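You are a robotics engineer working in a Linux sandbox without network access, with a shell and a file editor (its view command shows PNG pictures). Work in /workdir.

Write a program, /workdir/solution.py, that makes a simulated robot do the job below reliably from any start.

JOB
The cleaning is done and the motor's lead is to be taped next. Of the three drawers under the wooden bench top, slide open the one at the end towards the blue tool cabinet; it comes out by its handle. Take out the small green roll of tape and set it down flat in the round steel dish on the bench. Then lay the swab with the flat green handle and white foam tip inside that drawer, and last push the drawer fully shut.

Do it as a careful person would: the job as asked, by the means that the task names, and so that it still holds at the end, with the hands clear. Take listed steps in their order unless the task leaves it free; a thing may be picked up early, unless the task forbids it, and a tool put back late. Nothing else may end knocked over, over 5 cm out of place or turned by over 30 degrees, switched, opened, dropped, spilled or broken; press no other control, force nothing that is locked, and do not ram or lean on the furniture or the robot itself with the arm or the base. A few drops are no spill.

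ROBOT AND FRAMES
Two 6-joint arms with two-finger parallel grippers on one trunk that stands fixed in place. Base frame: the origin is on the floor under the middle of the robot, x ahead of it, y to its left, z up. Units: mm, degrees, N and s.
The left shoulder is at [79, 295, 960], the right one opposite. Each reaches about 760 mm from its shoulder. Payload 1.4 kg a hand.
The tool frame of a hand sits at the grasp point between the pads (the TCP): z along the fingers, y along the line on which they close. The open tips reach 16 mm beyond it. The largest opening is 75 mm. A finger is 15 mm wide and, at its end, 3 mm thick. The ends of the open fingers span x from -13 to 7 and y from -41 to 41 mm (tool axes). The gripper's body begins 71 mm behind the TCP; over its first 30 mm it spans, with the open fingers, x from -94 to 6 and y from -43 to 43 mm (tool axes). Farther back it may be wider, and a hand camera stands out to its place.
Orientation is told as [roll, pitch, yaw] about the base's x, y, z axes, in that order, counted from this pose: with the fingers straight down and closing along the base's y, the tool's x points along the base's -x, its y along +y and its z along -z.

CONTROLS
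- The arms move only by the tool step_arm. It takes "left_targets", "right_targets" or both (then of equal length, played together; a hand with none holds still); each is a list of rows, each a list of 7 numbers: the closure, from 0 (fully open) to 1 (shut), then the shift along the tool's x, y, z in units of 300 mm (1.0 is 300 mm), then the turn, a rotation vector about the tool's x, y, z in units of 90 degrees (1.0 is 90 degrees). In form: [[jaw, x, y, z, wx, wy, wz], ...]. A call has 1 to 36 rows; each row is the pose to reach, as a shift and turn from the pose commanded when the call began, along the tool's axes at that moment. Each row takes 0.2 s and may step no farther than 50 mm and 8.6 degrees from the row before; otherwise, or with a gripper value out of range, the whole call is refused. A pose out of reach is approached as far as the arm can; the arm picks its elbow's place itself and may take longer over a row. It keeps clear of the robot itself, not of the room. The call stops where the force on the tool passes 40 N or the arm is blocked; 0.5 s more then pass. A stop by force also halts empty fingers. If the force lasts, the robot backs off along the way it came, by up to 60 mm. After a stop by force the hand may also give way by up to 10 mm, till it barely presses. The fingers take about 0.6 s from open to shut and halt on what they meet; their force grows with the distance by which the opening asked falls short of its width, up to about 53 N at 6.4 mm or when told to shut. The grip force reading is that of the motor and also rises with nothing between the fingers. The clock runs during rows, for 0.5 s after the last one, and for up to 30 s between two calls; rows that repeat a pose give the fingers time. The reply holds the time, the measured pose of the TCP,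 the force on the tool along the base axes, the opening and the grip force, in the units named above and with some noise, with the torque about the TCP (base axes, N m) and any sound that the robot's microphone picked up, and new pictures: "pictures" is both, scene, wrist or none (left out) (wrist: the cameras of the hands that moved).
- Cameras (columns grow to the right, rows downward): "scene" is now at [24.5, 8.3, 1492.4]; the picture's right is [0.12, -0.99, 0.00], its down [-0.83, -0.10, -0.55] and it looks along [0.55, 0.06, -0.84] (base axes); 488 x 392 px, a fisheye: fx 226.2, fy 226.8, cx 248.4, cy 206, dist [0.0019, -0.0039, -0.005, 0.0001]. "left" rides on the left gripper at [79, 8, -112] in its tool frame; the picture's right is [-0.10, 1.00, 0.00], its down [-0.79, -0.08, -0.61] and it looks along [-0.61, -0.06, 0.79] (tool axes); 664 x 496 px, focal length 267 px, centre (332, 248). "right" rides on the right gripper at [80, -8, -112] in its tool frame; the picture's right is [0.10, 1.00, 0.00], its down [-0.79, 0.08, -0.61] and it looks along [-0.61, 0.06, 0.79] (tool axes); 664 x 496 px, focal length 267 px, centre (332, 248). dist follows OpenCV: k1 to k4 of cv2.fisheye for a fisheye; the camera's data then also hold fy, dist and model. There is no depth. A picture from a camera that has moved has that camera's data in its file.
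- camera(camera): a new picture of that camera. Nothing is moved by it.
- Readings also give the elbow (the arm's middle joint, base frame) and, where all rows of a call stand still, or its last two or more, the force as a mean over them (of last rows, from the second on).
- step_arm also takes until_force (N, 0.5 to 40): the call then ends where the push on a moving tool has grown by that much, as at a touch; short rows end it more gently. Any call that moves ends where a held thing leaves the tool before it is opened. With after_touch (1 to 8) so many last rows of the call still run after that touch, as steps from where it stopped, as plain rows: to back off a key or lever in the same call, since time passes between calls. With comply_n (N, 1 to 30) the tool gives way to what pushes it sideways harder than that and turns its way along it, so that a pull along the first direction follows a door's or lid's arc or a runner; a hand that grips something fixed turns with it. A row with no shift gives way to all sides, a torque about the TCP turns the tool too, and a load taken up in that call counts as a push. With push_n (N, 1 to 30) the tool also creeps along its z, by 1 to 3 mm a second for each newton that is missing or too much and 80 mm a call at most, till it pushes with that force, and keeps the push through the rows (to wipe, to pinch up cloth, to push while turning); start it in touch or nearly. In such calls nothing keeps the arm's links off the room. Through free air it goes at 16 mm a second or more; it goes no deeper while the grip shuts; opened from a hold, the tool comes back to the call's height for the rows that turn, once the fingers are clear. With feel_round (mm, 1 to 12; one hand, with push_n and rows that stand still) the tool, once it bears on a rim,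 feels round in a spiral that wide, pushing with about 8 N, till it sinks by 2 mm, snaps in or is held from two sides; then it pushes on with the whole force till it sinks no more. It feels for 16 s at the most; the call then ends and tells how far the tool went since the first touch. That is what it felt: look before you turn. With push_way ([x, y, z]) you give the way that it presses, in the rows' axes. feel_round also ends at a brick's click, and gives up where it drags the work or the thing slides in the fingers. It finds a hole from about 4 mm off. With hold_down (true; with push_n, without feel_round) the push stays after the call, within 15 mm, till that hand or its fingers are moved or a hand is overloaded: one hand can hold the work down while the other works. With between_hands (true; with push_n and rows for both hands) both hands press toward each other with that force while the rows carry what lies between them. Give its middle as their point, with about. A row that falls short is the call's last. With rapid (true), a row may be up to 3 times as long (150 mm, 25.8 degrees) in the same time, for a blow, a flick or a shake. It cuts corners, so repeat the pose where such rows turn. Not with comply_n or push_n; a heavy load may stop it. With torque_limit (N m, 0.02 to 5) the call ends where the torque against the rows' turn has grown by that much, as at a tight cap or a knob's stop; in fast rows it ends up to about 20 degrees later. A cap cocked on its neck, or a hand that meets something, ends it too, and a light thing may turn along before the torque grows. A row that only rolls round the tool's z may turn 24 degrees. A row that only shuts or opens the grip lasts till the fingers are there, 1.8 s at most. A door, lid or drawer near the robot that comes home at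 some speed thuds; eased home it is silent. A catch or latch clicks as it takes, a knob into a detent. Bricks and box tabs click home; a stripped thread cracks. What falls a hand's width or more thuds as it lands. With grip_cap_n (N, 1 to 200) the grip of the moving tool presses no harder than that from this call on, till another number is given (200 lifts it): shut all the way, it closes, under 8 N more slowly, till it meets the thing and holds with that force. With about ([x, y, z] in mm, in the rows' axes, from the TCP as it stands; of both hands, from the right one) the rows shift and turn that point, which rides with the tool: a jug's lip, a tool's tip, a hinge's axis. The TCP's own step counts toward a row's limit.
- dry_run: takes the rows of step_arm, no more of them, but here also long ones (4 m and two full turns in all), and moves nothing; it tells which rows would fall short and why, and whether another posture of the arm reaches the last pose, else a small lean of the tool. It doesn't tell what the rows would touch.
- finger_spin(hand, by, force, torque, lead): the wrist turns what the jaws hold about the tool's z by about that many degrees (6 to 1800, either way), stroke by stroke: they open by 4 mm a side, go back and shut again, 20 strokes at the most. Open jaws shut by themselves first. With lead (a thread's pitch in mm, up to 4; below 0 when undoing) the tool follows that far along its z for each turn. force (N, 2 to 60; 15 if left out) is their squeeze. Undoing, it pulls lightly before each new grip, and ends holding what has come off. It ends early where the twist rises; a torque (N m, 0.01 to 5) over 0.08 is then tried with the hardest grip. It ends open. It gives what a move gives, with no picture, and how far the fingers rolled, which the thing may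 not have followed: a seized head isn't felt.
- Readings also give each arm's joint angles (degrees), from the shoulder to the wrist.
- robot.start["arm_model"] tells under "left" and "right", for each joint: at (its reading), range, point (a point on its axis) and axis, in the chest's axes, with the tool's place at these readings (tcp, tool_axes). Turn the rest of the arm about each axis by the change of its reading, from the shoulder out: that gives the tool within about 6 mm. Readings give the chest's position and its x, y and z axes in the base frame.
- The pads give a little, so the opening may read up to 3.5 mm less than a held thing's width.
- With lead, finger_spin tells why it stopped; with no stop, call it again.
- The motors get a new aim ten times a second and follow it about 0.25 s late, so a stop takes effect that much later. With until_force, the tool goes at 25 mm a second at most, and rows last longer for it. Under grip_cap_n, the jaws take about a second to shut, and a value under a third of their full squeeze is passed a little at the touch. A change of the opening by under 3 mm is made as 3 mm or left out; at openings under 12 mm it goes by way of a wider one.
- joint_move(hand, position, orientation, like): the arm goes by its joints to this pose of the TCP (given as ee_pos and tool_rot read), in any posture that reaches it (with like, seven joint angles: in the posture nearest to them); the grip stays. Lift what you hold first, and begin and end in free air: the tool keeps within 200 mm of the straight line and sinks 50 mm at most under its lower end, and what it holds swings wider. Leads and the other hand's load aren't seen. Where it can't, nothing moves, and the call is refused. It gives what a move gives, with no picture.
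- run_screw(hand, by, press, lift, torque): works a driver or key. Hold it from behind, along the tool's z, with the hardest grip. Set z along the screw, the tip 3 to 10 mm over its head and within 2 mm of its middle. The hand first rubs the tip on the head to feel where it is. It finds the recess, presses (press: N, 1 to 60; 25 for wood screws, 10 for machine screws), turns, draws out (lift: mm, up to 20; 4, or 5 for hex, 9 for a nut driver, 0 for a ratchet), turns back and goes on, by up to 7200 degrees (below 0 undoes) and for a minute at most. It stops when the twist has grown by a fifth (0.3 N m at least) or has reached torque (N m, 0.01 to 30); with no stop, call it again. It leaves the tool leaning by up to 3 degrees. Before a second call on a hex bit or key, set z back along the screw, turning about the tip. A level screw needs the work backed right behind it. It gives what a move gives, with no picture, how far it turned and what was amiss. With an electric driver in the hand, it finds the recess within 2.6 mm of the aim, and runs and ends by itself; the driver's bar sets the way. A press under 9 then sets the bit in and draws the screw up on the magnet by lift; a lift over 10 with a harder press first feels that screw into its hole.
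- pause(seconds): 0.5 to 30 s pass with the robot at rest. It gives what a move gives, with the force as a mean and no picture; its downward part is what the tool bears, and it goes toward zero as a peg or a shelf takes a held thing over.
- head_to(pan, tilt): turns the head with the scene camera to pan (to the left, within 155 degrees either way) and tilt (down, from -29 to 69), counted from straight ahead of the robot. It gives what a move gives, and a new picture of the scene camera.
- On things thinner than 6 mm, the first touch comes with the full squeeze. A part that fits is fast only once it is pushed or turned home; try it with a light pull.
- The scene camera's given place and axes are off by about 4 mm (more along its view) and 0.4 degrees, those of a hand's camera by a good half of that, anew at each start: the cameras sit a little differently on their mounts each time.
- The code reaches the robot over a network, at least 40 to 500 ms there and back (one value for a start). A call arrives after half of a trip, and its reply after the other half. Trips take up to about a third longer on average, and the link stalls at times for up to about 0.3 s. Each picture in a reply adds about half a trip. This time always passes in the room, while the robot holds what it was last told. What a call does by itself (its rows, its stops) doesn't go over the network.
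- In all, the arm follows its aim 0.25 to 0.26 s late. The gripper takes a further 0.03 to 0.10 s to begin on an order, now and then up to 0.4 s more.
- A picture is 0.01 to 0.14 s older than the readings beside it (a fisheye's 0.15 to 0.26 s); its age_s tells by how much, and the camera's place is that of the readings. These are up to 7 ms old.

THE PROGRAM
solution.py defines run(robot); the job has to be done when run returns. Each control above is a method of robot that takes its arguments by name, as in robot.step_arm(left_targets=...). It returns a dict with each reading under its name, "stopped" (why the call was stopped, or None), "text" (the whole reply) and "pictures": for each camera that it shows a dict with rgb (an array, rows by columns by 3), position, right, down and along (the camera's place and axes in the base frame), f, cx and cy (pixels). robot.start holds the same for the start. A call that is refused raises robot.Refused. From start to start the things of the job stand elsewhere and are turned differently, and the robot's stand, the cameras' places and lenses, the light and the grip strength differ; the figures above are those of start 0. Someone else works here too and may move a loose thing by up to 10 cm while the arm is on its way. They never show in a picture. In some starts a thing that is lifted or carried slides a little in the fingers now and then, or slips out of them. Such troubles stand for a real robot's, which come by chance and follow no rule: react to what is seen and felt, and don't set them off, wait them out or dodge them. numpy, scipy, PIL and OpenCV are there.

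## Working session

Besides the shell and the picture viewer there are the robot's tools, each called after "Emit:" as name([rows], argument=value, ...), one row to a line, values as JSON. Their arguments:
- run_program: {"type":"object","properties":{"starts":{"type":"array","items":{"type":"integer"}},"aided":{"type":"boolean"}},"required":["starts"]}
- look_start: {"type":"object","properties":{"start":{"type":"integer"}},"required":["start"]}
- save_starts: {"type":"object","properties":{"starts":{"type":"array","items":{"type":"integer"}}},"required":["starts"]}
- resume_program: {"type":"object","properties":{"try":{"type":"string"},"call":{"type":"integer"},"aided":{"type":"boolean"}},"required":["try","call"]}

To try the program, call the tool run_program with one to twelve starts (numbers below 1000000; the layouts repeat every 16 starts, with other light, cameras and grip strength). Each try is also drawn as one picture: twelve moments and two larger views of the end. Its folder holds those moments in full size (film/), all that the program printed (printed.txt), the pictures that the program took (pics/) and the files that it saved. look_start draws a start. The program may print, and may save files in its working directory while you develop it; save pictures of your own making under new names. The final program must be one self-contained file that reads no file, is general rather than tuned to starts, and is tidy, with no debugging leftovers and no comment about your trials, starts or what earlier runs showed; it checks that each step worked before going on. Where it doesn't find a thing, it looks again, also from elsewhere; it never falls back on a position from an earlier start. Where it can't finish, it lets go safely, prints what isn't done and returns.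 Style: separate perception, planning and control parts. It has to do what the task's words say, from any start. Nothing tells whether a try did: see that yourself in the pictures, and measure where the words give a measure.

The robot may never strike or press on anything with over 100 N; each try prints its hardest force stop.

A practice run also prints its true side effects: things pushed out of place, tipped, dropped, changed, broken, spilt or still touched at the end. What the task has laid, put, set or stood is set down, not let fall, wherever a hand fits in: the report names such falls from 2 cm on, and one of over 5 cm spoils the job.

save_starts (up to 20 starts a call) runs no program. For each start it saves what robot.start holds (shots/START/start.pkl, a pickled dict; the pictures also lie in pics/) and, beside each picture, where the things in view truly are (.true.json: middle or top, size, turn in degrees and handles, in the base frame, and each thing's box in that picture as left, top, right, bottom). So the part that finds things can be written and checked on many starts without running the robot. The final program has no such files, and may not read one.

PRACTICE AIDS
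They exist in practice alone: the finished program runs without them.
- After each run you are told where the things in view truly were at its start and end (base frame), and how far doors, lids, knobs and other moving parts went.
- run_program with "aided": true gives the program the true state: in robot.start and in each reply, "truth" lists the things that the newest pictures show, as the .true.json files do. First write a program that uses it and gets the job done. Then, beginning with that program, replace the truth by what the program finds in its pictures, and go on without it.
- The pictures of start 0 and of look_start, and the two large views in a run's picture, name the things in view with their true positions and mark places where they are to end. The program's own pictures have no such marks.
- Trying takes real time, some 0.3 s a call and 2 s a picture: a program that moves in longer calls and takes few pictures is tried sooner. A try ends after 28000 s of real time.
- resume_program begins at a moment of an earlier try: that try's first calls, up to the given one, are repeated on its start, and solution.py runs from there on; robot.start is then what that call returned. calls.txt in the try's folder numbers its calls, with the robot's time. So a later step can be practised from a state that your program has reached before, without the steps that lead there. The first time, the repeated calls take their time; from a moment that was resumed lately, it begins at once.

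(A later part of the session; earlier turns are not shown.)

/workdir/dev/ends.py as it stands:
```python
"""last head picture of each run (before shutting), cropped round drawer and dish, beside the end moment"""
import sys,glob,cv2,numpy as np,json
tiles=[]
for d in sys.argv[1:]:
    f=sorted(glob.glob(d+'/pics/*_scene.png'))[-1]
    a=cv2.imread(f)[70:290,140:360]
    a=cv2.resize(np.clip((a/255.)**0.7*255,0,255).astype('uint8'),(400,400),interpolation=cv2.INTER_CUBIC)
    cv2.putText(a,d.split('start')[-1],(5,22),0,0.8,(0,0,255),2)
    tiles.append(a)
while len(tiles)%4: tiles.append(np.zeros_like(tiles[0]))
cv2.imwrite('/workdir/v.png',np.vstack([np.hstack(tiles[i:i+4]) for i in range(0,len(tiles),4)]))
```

View /workdir/v.png

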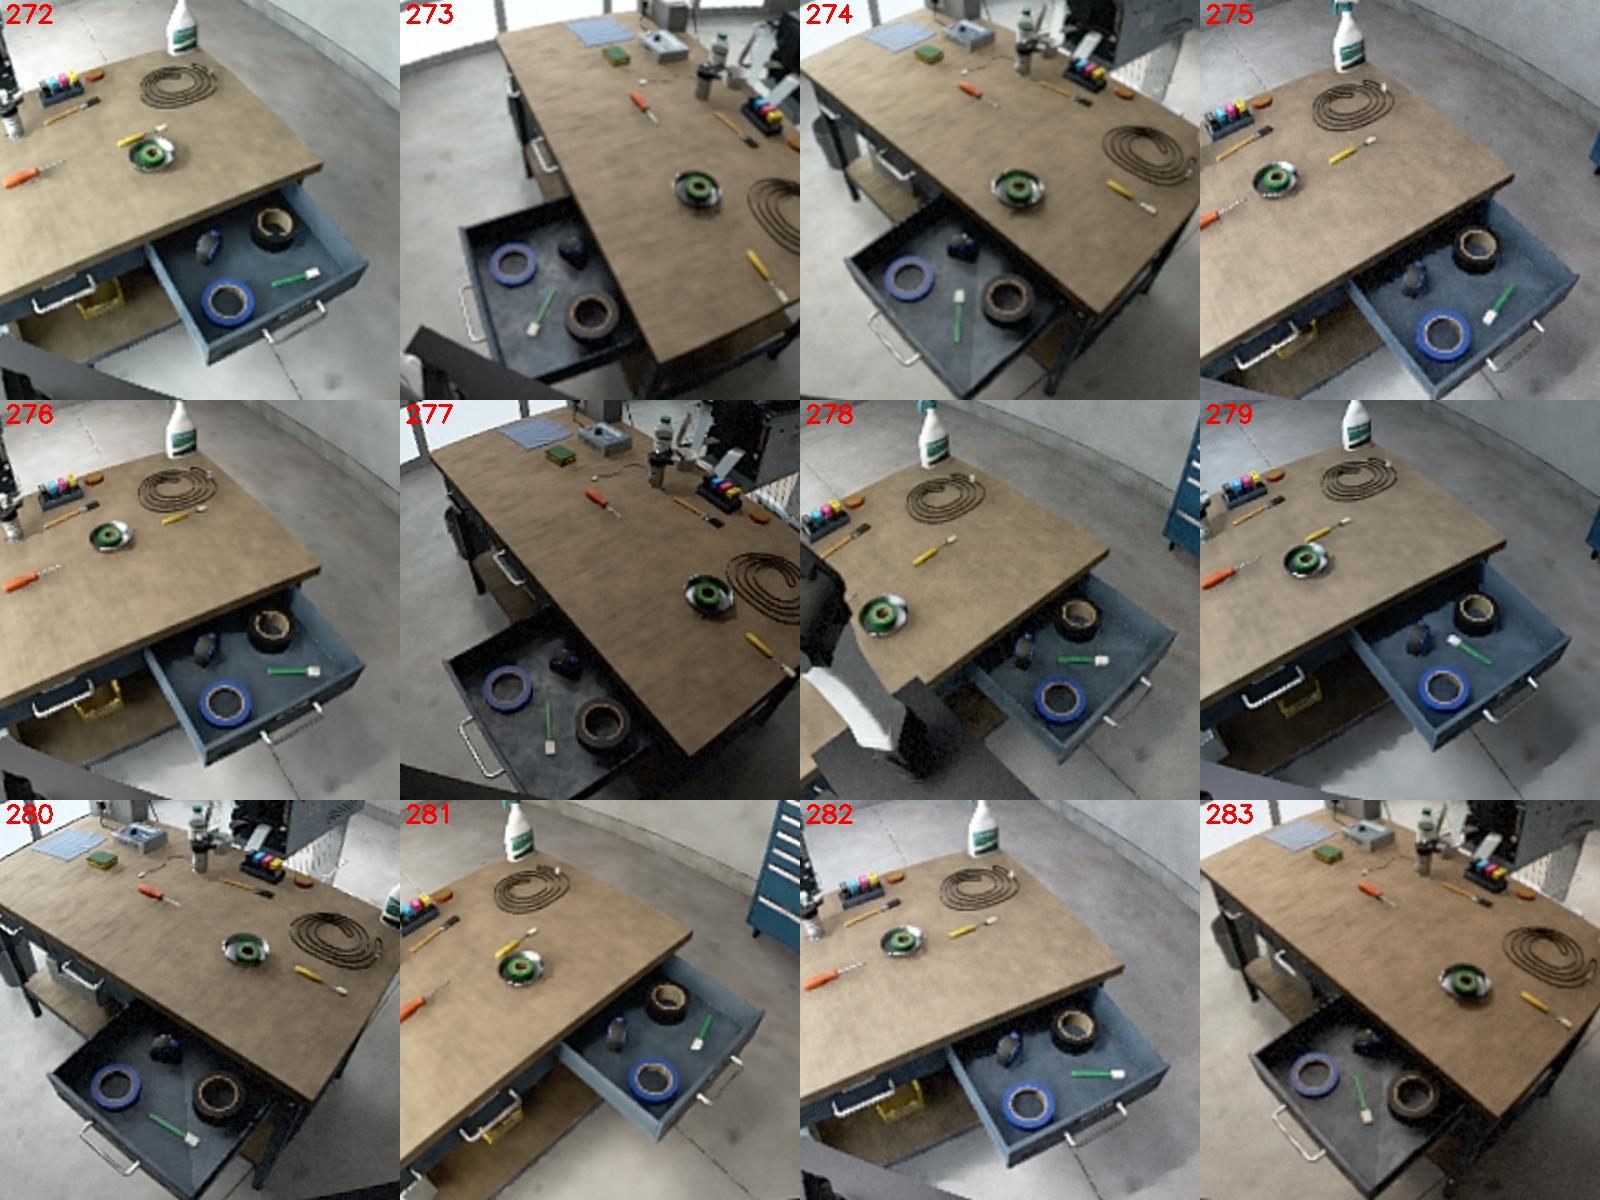

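Emit:
run_program(starts=[284,285,286,287,288,289,290,291,292,293,294,295])

```text
start 284: the program ran to its end; ended at 338 s after 122 calls; force stops 0; side effects: none; picture: runs/043_start284/film.png
truly, at the start (base frame, mm): right bench drawer middle [678.0, -43.0, 691.0], slid to 0.0 (shut 0.0, open 330.0); steel parts dish middle [680.0, -141.0, 813.0], turned 133.0 degrees; foam swab middle [528.0, -110.0, 806.0], turned -138.0 degrees; felt oiler middle [612.0, -276.0, 807.0], turned -132.0 degrees
truly, at the end (base frame, mm): right bench drawer middle [678.0, -43.0, 691.0], slid to -0.0 (shut 0.0, open 330.0); insulating tape middle [689.0, -138.0, 813.0], turned 26.0 degrees; steel parts dish middle [680.0, -141.0, 813.0], turned 133.0 degrees
truly, parts that move: right bench drawer slides from 0 (shut) to 330 (open) mm: 0 at the start, 0 to 283.8 on the way, -0 at the end
Done: the tape is in the dish, and the swab is in the shut drawer.

start 285: the program ran to its end; ended at 356 s after 125 calls; force stops 0; side effects: none; picture: runs/043_start285/film.png
truly, at the start (base frame, mm): right bench drawer middle [607.0, -43.0, 691.0], slid to 0.0 (shut 0.0, open 330.0); steel parts dish middle [630.0, -128.0, 813.0], turned 69.0 degrees; foam swab middle [451.0, -119.0, 806.0], turned -101.0 degrees; felt oiler middle [542.0, -275.0, 807.0], turned -132.0 degrees; new belt clip middle [675.0, -414.0, 810.0], turned -135.0 degrees
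truly, at the end (base frame, mm): right bench drawer middle [607.0, -43.0, 691.0], slid to 0.0 (shut 0.0, open 330.0); insulating tape middle [633.0, -129.0, 813.0], turned 125.0 degrees; steel parts dish middle [630.0, -127.0, 813.0], turned 69.0 degrees
truly, parts that move: right bench drawer slides from 0 (shut) to 330 (open) mm: 0 at the start, 0 to 303.7 on the way, 0 at the end; middle bench drawer slides from 0 (shut) to 330 (open) mm: 0 at the start, 0 to 0 on the way, 0 at the end
Done: the tape is in the dish, and the swab is in the shut drawer.

start 286: the program ran to its end; ended at 345 s after 126 calls; force stops 0; side effects: none; picture: runs/043_start286/film.png
truly, at the start (base frame, mm): right bench drawer middle [678.0, -114.0, 691.0], slid to 0.0 (shut 0.0, open 330.0); steel parts dish middle [714.0, -151.0, 813.0], turned -31.0 degrees; foam swab middle [540.0, -130.0, 806.0], turned 46.0 degrees
truly, at the end (base frame, mm): right bench drawer middle [678.0, -114.0, 691.0], slid to -0.0 (shut 0.0, open 330.0); insulating tape middle [718.0, -149.0, 813.0], turned 52.0 degrees; steel parts dish middle [714.0, -151.0, 813.0], turned -31.0 degrees
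truly, parts that move: right bench drawer slides from 0 (shut) to 330 (open) mm: 0 at the start, 0 to 305.2 on the way, -0 at the end
Done: the tape is in the dish, and the swab is in the shut drawer.

start 287: the program ran to its end; ended at 424 s after 160 calls; force stops 0; side effects: none; picture: runs/043_start287/film.png
truly, at the start (base frame, mm): right bench drawer middle [607.0, -113.0, 691.0], slid to 0.0 (shut 0.0, open 330.0); steel parts dish middle [758.0, -107.0, 813.0], turned 26.0 degrees; foam swab middle [548.0, -90.0, 806.0], turned -120.0 degrees; felt oiler middle [605.0, -283.0, 807.0], turned -132.0 degrees
truly, at the end (base frame, mm): right bench drawer middle [607.0, -113.0, 691.0], slid to -0.0 (shut 0.0, open 330.0); insulating tape middle [754.0, -109.0, 813.0], turned -31.0 degrees; steel parts dish middle [755.0, -107.0, 813.0], turned 25.0 degrees
truly, parts that move: right bench drawer slides from 0 (shut) to 330 (open) mm: 0 at the start, 0 to 302.8 on the way, -0 at the end; middle bench drawer slides from 0 (shut) to 330 (open) mm: 0 at the start, 0 to 0 on the way, 0 at the end; motor pulley turns from 0 (shut) to 360 (open) degrees: -0 at the start, -0 to -0 on the way, -0 at the end
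Done: the tape is in the dish, and the swab is in the shut drawer.

start 288: the program ran to its end; ended at 349 s after 140 calls; force stops 0; side effects: none; picture: runs/043_start288/film.png
truly, at the start (base frame, mm): right bench drawer middle [750.0, 254.0, 691.0], slid to 0.0 (shut 0.0, open 330.0); steel parts dish middle [691.0, 347.0, 813.0], turned 125.0 degrees; foam swab middle [439.0, 443.0, 806.0], turned -30.0 degrees; middle bench drawer middle [452.0, 551.0, 691.0], slid to 0.0 (shut 0.0, open 330.0)
truly, at the end (base frame, mm): right bench drawer middle [750.0, 254.0, 691.0], slid to -0.0 (shut 0.0, open 330.0); insulating tape middle [697.0, 345.0, 813.0], turned 117.0 degrees; steel parts dish middle [692.0, 347.0, 813.0], turned 125.0 degrees
truly, parts that move: right bench drawer slides from 0 (shut) to 330 (open) mm: 0 at the start, 0 to 295.3 on the way, -0 at the end; middle bench drawer slides from 0 (shut) to 330 (open) mm: 0 at the start, 0 to 0 on the way, 0 at the end; left bench drawer slides from 0 (shut) to 330 (open) mm: 0 at the start, 0 to 0 on the way, 0 at the end
Done: the tape is in the dish, and the swab is in the shut drawer.

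start 289: the program ran to its end; ended at 316 s after 121 calls; force stops 0; side effects: none; picture: runs/043_start289/film.png
truly, at the start (base frame, mm): right bench drawer middle [607.0, 99.0, 691.0], slid to 0.0 (shut 0.0, open 330.0); steel parts dish middle [709.0, 69.0, 813.0], turned -128.0 degrees; foam swab middle [416.0, -4.0, 806.0], turned -179.0 degrees; felt oiler middle [543.0, -133.0, 807.0], turned -132.0 degrees; new belt clip middle [675.0, -273.0, 810.0], turned -135.0 degrees
truly, at the end (base frame, mm): right bench drawer middle [607.0, 99.0, 691.0], slid to -0.0 (shut 0.0, open 330.0); insulating tape middle [718.0, 67.0, 813.0], turned -29.0 degrees; steel parts dish middle [709.0, 69.0, 813.0], turned -128.0 degrees
truly, parts that move: right bench drawer slides from 0 (shut) to 330 (open) mm: 0 at the start, 0 to 296.2 on the way, -0 at the end; middle bench drawer slides from 0 (shut) to 330 (open) mm: 0 at the start, 0 to 0 on the way, 0 at the end
Done: the tape is in the dish, and the swab is in the shut drawer.

start 290: the program ran to its end; ended at 381 s after 124 calls; force stops 0; side effects: none; picture: runs/043_start290/film.png
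truly, at the start (base frame, mm): right bench drawer middle [678.0, -113.0, 691.0], slid to 0.0 (shut 0.0, open 330.0); steel parts dish middle [660.0, -36.0, 813.0], turned -147.0 degrees; foam swab middle [565.0, -174.0, 806.0], turned 41.0 degrees
truly, at the end (base frame, mm): right bench drawer middle [678.0, -113.0, 691.0], slid to -0.0 (shut 0.0, open 330.0); insulating tape middle [662.0, -40.0, 813.0], turned -49.0 degrees; steel parts dish middle [660.0, -36.0, 813.0], turned -147.0 degrees
truly, parts that move: right bench drawer slides from 0 (shut) to 330 (open) mm: 0 at the start, 0 to 285.6 on the way, -0 at the end; middle bench drawer slides from 0 (shut) to 330 (open) mm: 0 at the start, 0 to 0 on the way, 0 at the end
Done: the tape is in the dish, and the swab is in the shut drawer.

start 291: the program ran to its end; ended at 344 s after 126 calls; force stops 0; side effects: none; picture: runs/043_start291/film.png
truly, at the start (base frame, mm): right bench drawer middle [715.0, 147.0, 691.0], slid to 0.0 (shut 0.0, open 330.0); steel parts dish middle [651.0, 396.0, 813.0], turned -54.0 degrees; foam swab middle [430.0, 235.0, 806.0], turned 114.0 degrees; middle bench drawer middle [417.0, 445.0, 691.0], slid to 0.0 (shut 0.0, open 330.0)
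truly, at the end (base frame, mm): right bench drawer middle [715.0, 147.0, 691.0], slid to -0.0 (shut 0.0, open 330.0); insulating tape middle [660.0, 395.0, 813.0], turned -132.0 degrees; steel parts dish middle [651.0, 396.0, 813.0], turned -54.0 degrees; foam swab middle [736.0, 93.0, 674.0], turned 135.0 degrees; left bench drawer middle [119.0, 743.0, 691.0], slid to 0.0 (shut 0.0, open 330.0)
truly, parts that move: right bench drawer slides from 0 (shut) to 330 (open) mm: 0 at the start, 0 to 308.5 on the way, -0 at the end; middle bench drawer slides from 0 (shut) to 330 (open) mm: 0 at the start, 0 to 0 on the way, 0 at the end; left bench drawer slides from 0 (shut) to 330 (open) mm: 0 at the start, 0 to 0 on the way, 0 at the end; volts dial turns from 0 (shut) to 240 (open) degrees: 0 at the start, 0 to 0 on the way, 0 at the end
Done: the tape is in the dish, and the swab is in the shut drawer.

start 292: the program ran to its end; ended at 450 s after 179 calls; force stops 0; side effects: none; picture: runs/043_start292/film.png
truly, at the start (base frame, mm): right bench drawer middle [750.0, 254.0, 691.0], slid to 0.0 (shut 0.0, open 330.0); steel parts dish middle [744.0, 482.0, 813.0], turned -162.0 degrees; foam swab middle [708.0, 209.0, 806.0], turned 34.0 degrees
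truly, at the end (base frame, mm): right bench drawer middle [750.0, 254.0, 691.0], slid to -0.0 (shut 0.0, open 330.0); insulating tape middle [738.0, 477.0, 813.0], turned -30.0 degrees; steel parts dish middle [744.0, 482.0, 813.0], turned -162.0 degrees
truly, parts that move: right bench drawer slides from 0 (shut) to 330 (open) mm: 0 at the start, 0 to 293.6 on the way, -0 at the end; middle bench drawer slides from 0 (shut) to 330 (open) mm: 0 at the start, 0 to 0 on the way, 0 at the end; left bench drawer slides from 0 (shut) to 330 (open) mm: 0 at the start, 0 to 0 on the way, 0 at the end
Done: the tape is in the dish, and the swab is in the shut drawer.

start 293: the program ran to its end; ended at 323 s after 124 calls; force stops 0; side effects: none; picture: runs/043_start293/film.png
truly, at the start (base frame, mm): right bench drawer middle [607.0, -43.0, 691.0], slid to 0.0 (shut 0.0, open 330.0); steel parts dish middle [668.0, -144.0, 813.0], turned 52.0 degrees; foam swab middle [466.0, -181.0, 806.0], turned -129.0 degrees; felt oiler middle [533.0, -284.0, 807.0], turned -132.0 degrees
truly, at the end (base frame, mm): right bench drawer middle [607.0, -43.0, 691.0], slid to -0.0 (shut 0.0, open 330.0); insulating tape middle [674.0, -144.0, 813.0], turned 32.0 degrees; steel parts dish middle [668.0, -144.0, 813.0], turned 52.0 degrees
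truly, parts that move: right bench drawer slides from 0 (shut) to 330 (open) mm: 0 at the start, 0 to 303 on the way, -0 at the end; middle bench drawer slides from 0 (shut) to 330 (open) mm: 0 at the start, 0 to 0 on the way, 0 at the end; spray bottle trigger turns from 0 (shut) to 20 (open) degrees: -0 at the start, -0 to -0 on the way, -0 at the end
Done: the tape is in the dish, and the swab is in the shut drawer.

start 294: the program ran to its end; ended at 330 s after 138 calls; force stops 1, the hardest at 40 N; side effects: none; picture: runs/043_start294/film.png
truly, at the start (base frame, mm): right bench drawer middle [501.0, 610.0, 691.0], slid to 0.0 (shut 0.0, open 330.0); steel parts dish middle [206.0, 627.0, 813.0], turned -12.0 degrees; foam swab middle [307.0, 497.0, 806.0], turned 11.0 degrees; star screwdriver middle [116.0, 735.0, 813.0], turned 90.0 degrees; middle bench drawer middle [80.0, 610.0, 691.0], slid to 0.0 (shut 0.0, open 330.0); felt oiler middle [426.0, 728.0, 807.0], turned 3.0 degrees; carriage motor middle [110.0, 955.0, 859.0], turned 0.0 degrees
truly, at the end (base frame, mm): right bench drawer middle [501.0, 610.0, 691.0], slid to -0.0 (shut 0.0, open 330.0); insulating tape middle [205.0, 633.0, 813.0], turned -116.0 degrees; steel parts dish middle [203.0, 629.0, 813.0], turned -12.0 degrees; sponge middle [-200.0, 785.0, 816.0]; middle bench drawer middle [80.0, 610.0, 691.0], slid to 0.0 (shut 0.0, open 330.0); left bench drawer middle [-341.0, 610.0, 691.0], slid to 0.0 (shut 0.0, open 330.0)
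truly, parts that move: right bench drawer slides from 0 (shut) to 330 (open) mm: 0 at the start, 0 to 292.9 on the way, -0 at the end; middle bench drawer slides from 0 (shut) to 330 (open) mm: 0 at the start, 0 to 0 on the way, 0 at the end; left bench drawer slides from 0 (shut) to 330 (open) mm: 0 at the start, 0 to 0 on the way, 0 at the end; motor pulley turns from 0 (shut) to 360 (open) degrees: -0 at the start, -0 to -0 on the way, -0 at the end
Done: the tape is in the dish, and the swab is in the shut drawer.

start 295: the program ran to its end; ended at 515 s after 192 calls; force stops 0; side effects: none; picture: runs/043_start295/film.png
truly, at the start (base frame, mm): right bench drawer middle [821.0, 183.0, 691.0], slid to 0.0 (shut 0.0, open 330.0); steel parts dish middle [693.0, 356.0, 813.0], turned 142.0 degrees; foam swab middle [574.0, 417.0, 806.0], turned -123.0 degrees; middle bench drawer middle [523.0, 481.0, 691.0], slid to 0.0 (shut 0.0, open 330.0)
truly, at the end (base frame, mm): right bench drawer middle [821.0, 183.0, 691.0], slid to -0.0 (shut 0.0, open 330.0); insulating tape middle [702.0, 358.0, 813.0], turned 24.0 degrees; steel parts dish middle [693.0, 356.0, 813.0], turned 143.0 degrees
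truly, parts that move: right bench drawer slides from 0 (shut) to 330 (open) mm: 0 at the start, 0 to 329.9 on the way, -0 at the end; middle bench drawer slides from 0 (shut) to 330 (open) mm: 0 at the start, 0 to 0 on the way, 0 at the end; motor pulley turns from 0 (shut) to 360 (open) degrees: -0 at the start, -0 to -0 on the way, -0 at the end; left bench drawer slides from 0 (shut) to 330 (open) mm: 0 at the start, 0 to 0 on the way, 0 at the end; tester power switch turns from -12 (shut) to 12 (open) degrees: -12 at the start, -12 to -12 on the way, -12 at the end; volts dial turns from 0 (shut) to 240 (open) degrees: 0 at the start, 0 to 0 on the way, 0 at the end
Done: the tape is in the dish, and the swab is in the shut drawer.
```

```bash
cd /workdir; python3 dev/ends.py runs/043_start*; cat runs/043_start294/calls.txt | cut -c1-170 | tail -40; grep -il "left the tool" runs/04[23]_start*/calls.txt; head -5 runs/043_start292/calls.txt | cut -c1-250
```

```text
99 224.3 s step_arm
100 225.3 s step_arm
101 226.2 s step_arm
102 227.2 s step_arm
103 228.2 s step_arm
104 229.1 s step_arm
105 230.5 s step_arm
106 232.0 s step_arm
107 233.6 s step_arm
108 240.3 s step_arm
109 242.7 s step_arm
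110 243.7 s head_to
111 254.0 s step_arm
112 257.0 s step_arm
113 258.0 s step_arm
114 259.7 s pause
115 259.8 s camera
116 263.1 s step_arm
117 264.4 s step_arm
118 265.6 s step_arm
119 268.1 s step_arm
120 270.8 s step_arm
121 275.9 s step_arm
122 278.5 s step_arm
123 279.9 s step_arm
124 287.7 s step_arm
125 292.2 s step_arm
126 294.6 s step_arm
127 295.5 s step_arm
128 297.4 s step_arm
129 298.9 s joint_move
130 306.5 s step_arm
131 307.8 s step_arm
132 313.4 s step_arm
133 316.6 s step_arm
134 317.6 s step_arm
135 319.3 s pause
136 319.4 s camera
137 328.6 s step_arm
138 330.0 s step_arm
1 1.9 s joint_move
2 7.2 s step_arm
3 8.0 s joint_move
4 14.9 s step_arm
5 16.2 s head_to
```

View /workdir/v.png

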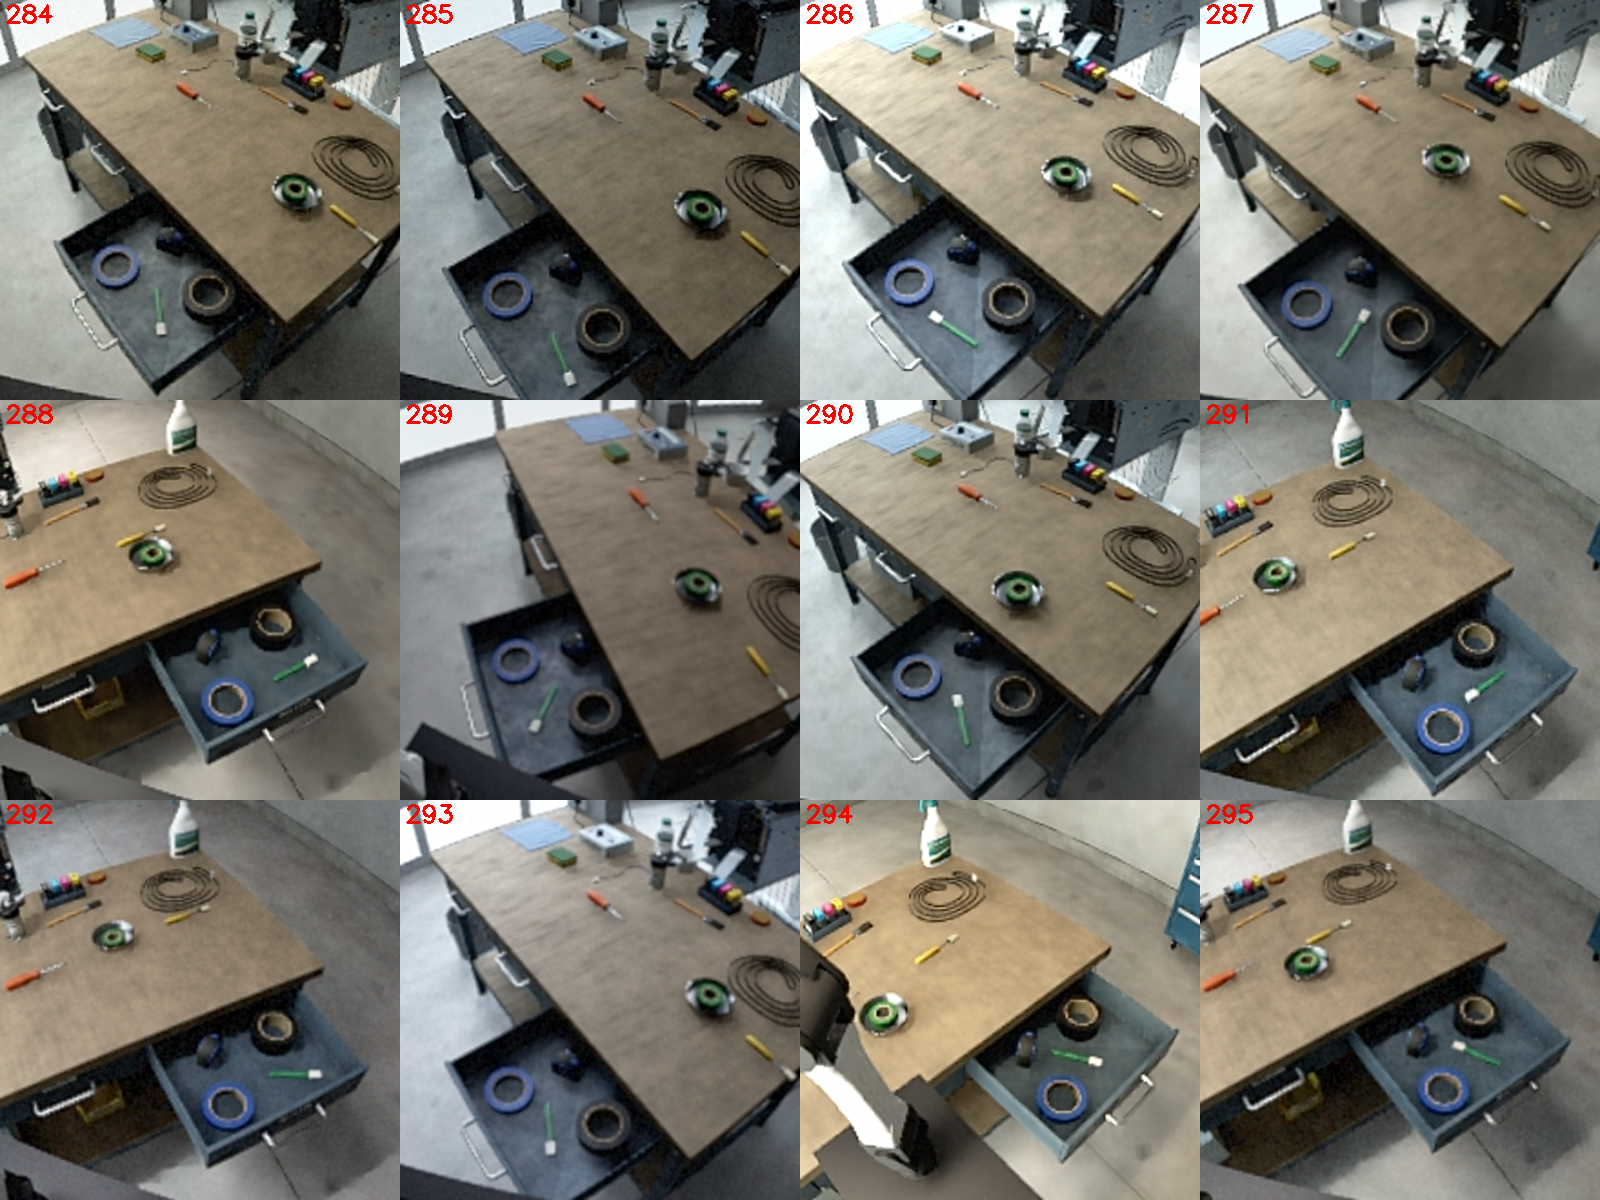

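```bash
cd /workdir; for d in runs/04[23]_start*; do s=${d##*start}; echo -n "$s L$((s%16)) calls $(wc -l < $d/calls.txt): "; ls $d/pics | grep png | grep -v ^000 | sed 's/.*_//;s/.png//' | cut -c1 | tr -d '\n'; echo; done | sort -k2,2V
cat > dev/strip.py <<'E'
import sys,glob,cv2,numpy as np
d=sys.argv[1];tiles=[]
for f in sorted(glob.glob(d+'/pics/*.png'))[8:]:
    a=cv2.imread(f)
    if 'scene' in f: a=a[60:300,100:420]
    a=cv2.resize(np.clip((a/255.)**0.7*255,0,255).astype('uint8'),(320,240),interpolation=cv2.INTER_AREA)
    cv2.putText(a,f.split('/')[-1][:-4],(5,18),0,0.6,(0,0,255),2);tiles.append(a)
while len(tiles)%5: tiles.append(np.zeros_like(tiles[0]))
cv2.imwrite(sys.argv[2],np.vstack([np.hstack(tiles[i:i+5]) for i in range(0,len(tiles),5)]))
E
python3 dev/strip.py runs/043_start292 v.png; python3 dev/strip.py runs/042_start283 v2.png
```

```text
272 L0 calls 127: ssslslllllsllsll
288 L0 calls 140: ssslslllllslllsll
273 L1 calls 148: ssslsllllllsllsllsll
289 L1 calls 121: ssslslllllsllsll
274 L2 calls 130: ssssslslllllsrrsll
290 L2 calls 124: ssslslllllsrrsll
275 L3 calls 133: sssrsllllllsllsrr
291 L3 calls 126: sssrslllllsllsrr
276 L4 calls 133: ssslslllllsllsll
292 L4 calls 179: ssslsllsllslllllsllsll
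277 L5 calls 133: ssslsrrrrrrsrrrsll
293 L5 calls 124: ssslsrrrrrsrrrsll
278 L6 calls 163: ssslslllllslllllsllsll
294 L6 calls 138: ssslsllllllsllsllsll
279 L7 calls 213: ssslsrsrrsllllllsllslllsll
295 L7 calls 192: ssslsrsrrslllllslllsll
280 L8 calls 159: ssslsrrsrrrrrsrrsll
281 L9 calls 190: sssrsrrslllllsllsrrsrr
282 L10 calls 134: ssslslllllsllsll
283 L11 calls 194: ssssslsrrsrrsrrrrrsrrrsll
284 L12 calls 122: ssslsrrrrrsrrsll
285 L13 calls 125: ssslsrrrrrsrrrsll
286 L14 calls 126: ssslsrrrrrsrrsll
287 L15 calls 160: ssslsrrsrrrrrsrrsll
```

View /workdir/v.png

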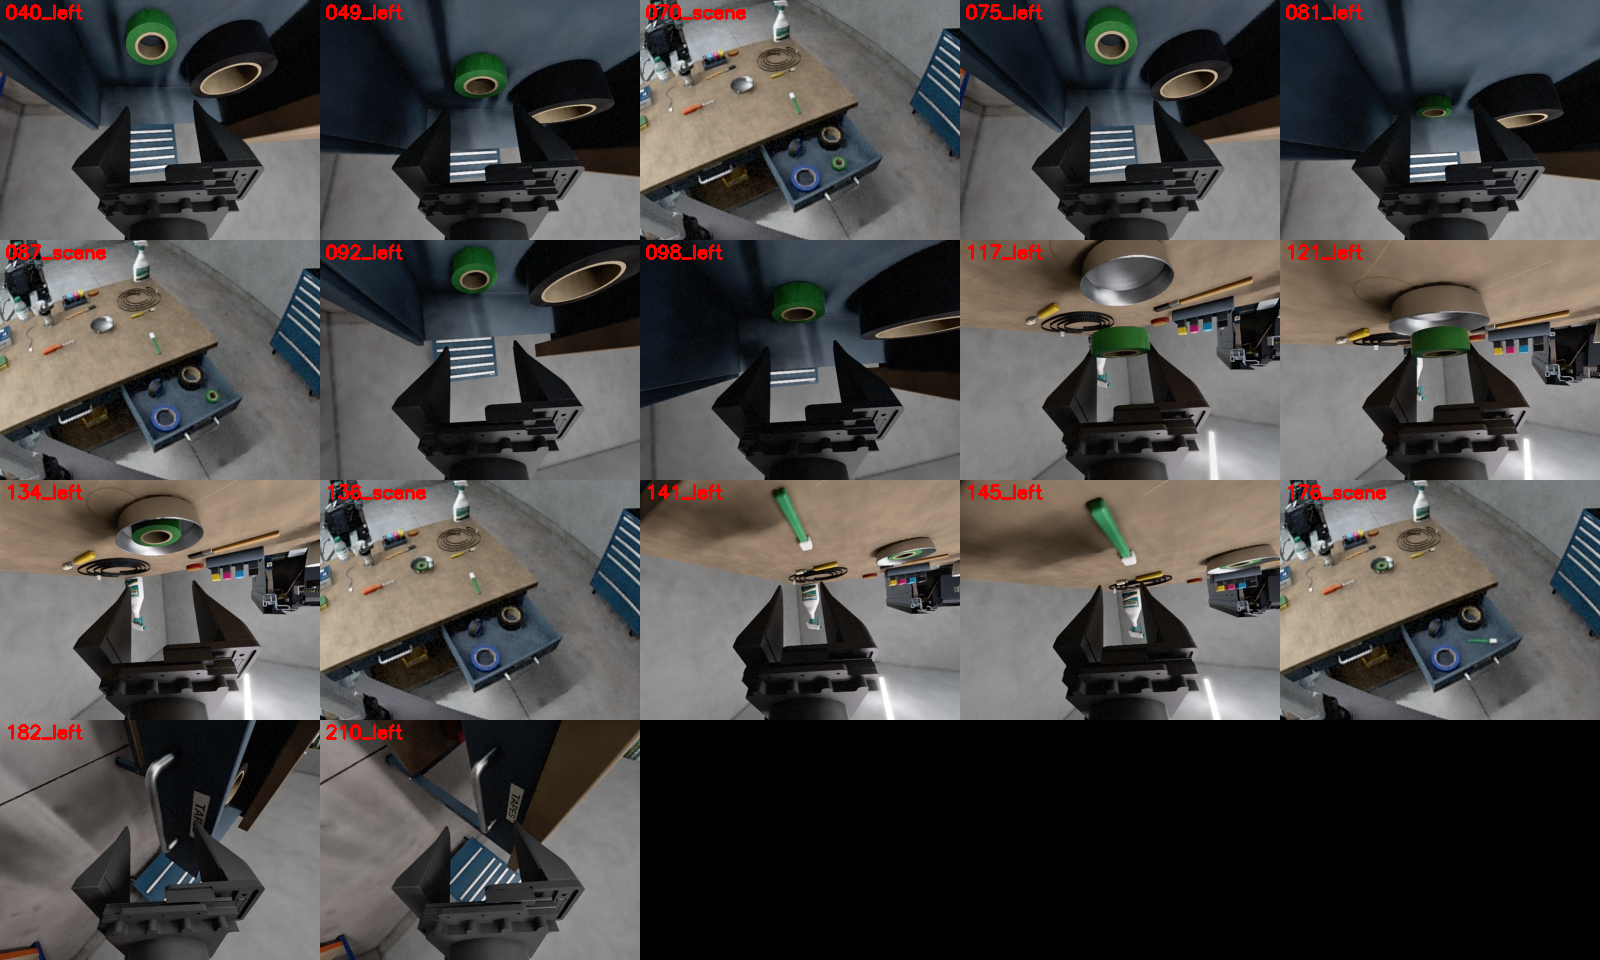

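View /workdir/v2.png

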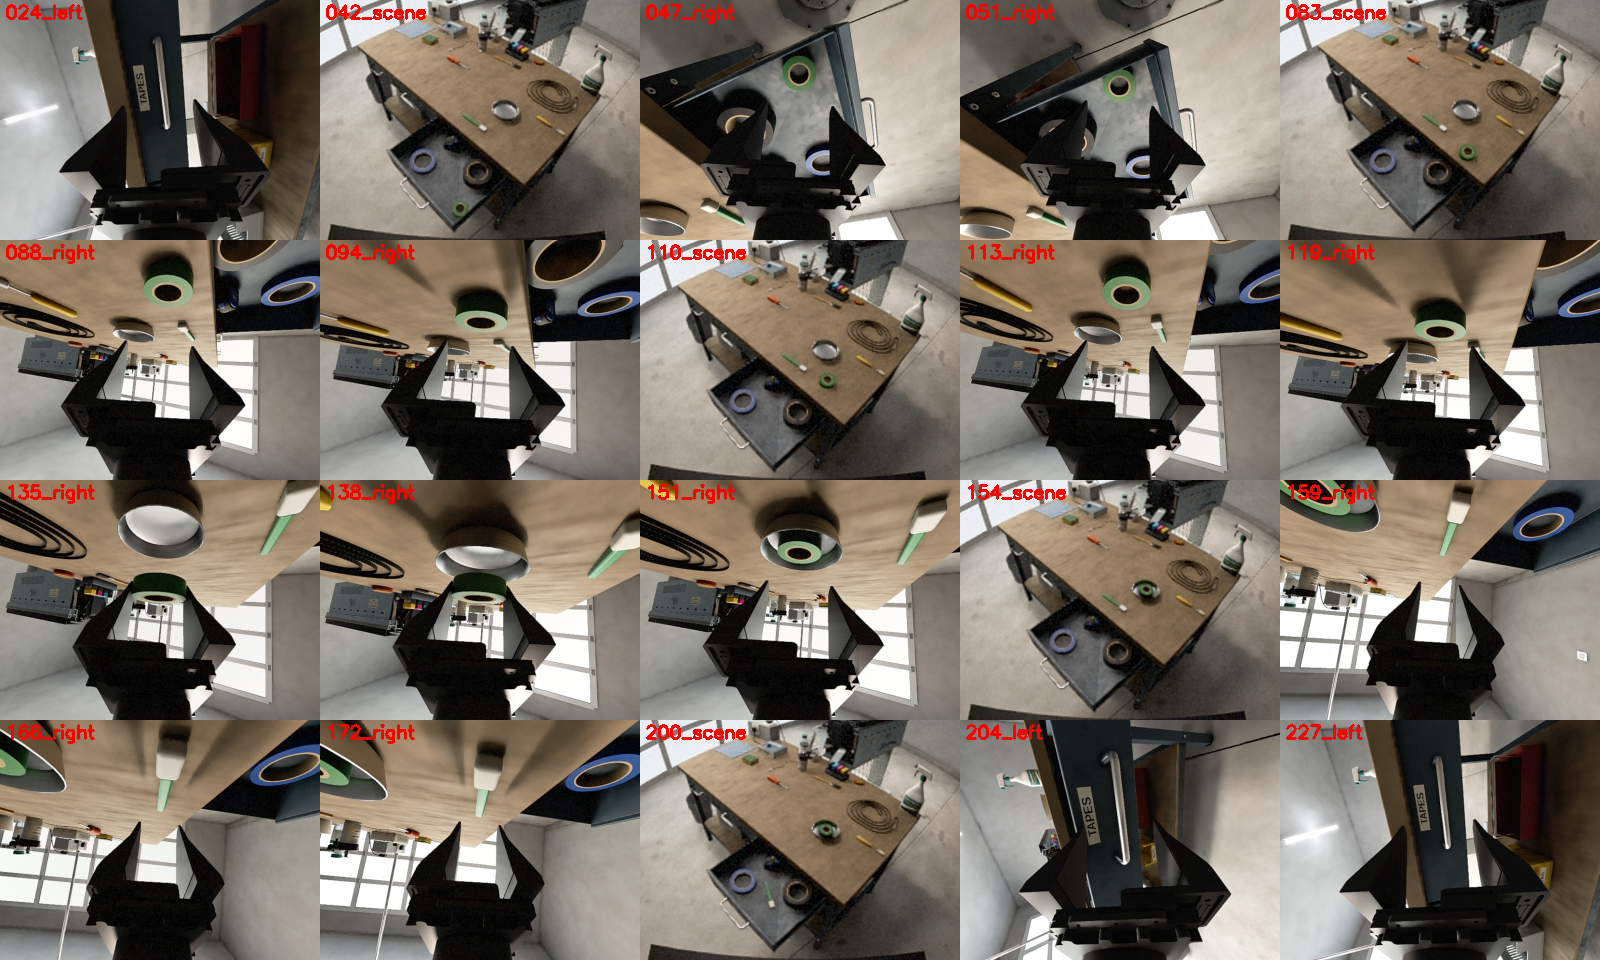

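```bash
cd /workdir; show(){ awk -v a=$2 -v b=$3 '{if($1>=a&&$1<=b) printf "%s:%s(%.1f) ",$1,$4,$2-p; p=$2} END{print ""}' runs/$1/calls.txt; }; echo 292; show 043_start292 28 64; echo 276; show 042_start276 28 60; echo 283; show 042_start283 72 100; python3 dev/strip.py runs/042_start278 v.png; python3 dev/strip.py runs/042_start279 v2.png; python3 dev/strip.py runs/042_start273 m0.png; python3 dev/strip.py runs/043_start294 m1.png
```

```text
292
28:step_arm(14.4) 29:step_arm(3.2) 30:pause(1.7) 31:camera(0.1) 32:step_arm(3.9) 33:step_arm(1.4) 34:step_arm(0.7) 35:step_arm(0.8) 36:step_arm(1.0) 37:pause(1.7) 38:camera(0.1) 39:step_arm(1.9) 40:step_arm(1.0) 41:step_arm(1.0) 42:step_arm(1.0) 43:step_arm(1.0) 44:step_arm(0.8) 45:step_arm(0.9) 46:step_arm(1.0) 47:step_arm(1.0) 48:step_arm(0.9) 49:step_arm(1.8) 50:step_arm(2.8) 51:step_arm(1.8) 52:joint_move(1.0) 53:step_arm(7.7) 54:step_arm(3.0) 55:head_to(1.1) 56:step_arm(13.7) 57:step_arm(3.2) 58:pause(1.7) 59:camera(0.1) 60:step_arm(3.2) 61:step_arm(1.6) 62:step_arm(1.1) 63:pause(1.7) 64:camera(0.1) 
276
28:step_arm(3.2) 29:head_to(2.3) 30:step_arm(13.7) 31:step_arm(3.3) 32:pause(1.8) 33:camera(0.2) 34:step_arm(3.0) 35:step_arm(1.2) 36:step_arm(1.1) 37:pause(1.9) 38:camera(0.1) 39:step_arm(2.2) 40:step_arm(1.0) 41:step_arm(1.2) 42:step_arm(1.1) 43:step_arm(1.1) 44:step_arm(1.1) 45:step_arm(0.8) 46:step_arm(1.1) 47:step_arm(2.3) 48:step_arm(1.9) 49:step_arm(1.4) 50:step_arm(5.7) 51:pause(1.9) 52:camera(0.1) 53:step_arm(4.4) 54:pause(1.9) 55:camera(0.1) 56:step_arm(4.1) 57:step_arm(1.1) 58:step_arm(0.9) 59:step_arm(1.1) 60:step_arm(1.0) 
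283
72:pause(2.2) 73:camera(0.5) 74:step_arm(2.8) 75:step_arm(1.3) 76:step_arm(1.1) 77:step_arm(1.2) 78:step_arm(1.2) 79:step_arm(1.2) 80:step_arm(1.4) 81:step_arm(1.4) 82:step_arm(4.2) 83:step_arm(2.1) 84:step_arm(2.0) 85:step_arm(2.2) 86:step_arm(8.9) 87:head_to(1.4) 88:step_arm(9.1) 89:pause(2.2) 90:camera(0.5) 91:step_arm(3.9) 92:step_arm(2.2) 93:step_arm(1.2) 94:pause(2.2) 95:camera(0.4) 96:step_arm(2.7) 97:step_arm(1.4) 98:step_arm(1.5) 99:step_arm(1.4) 100:step_arm(1.2) 
```

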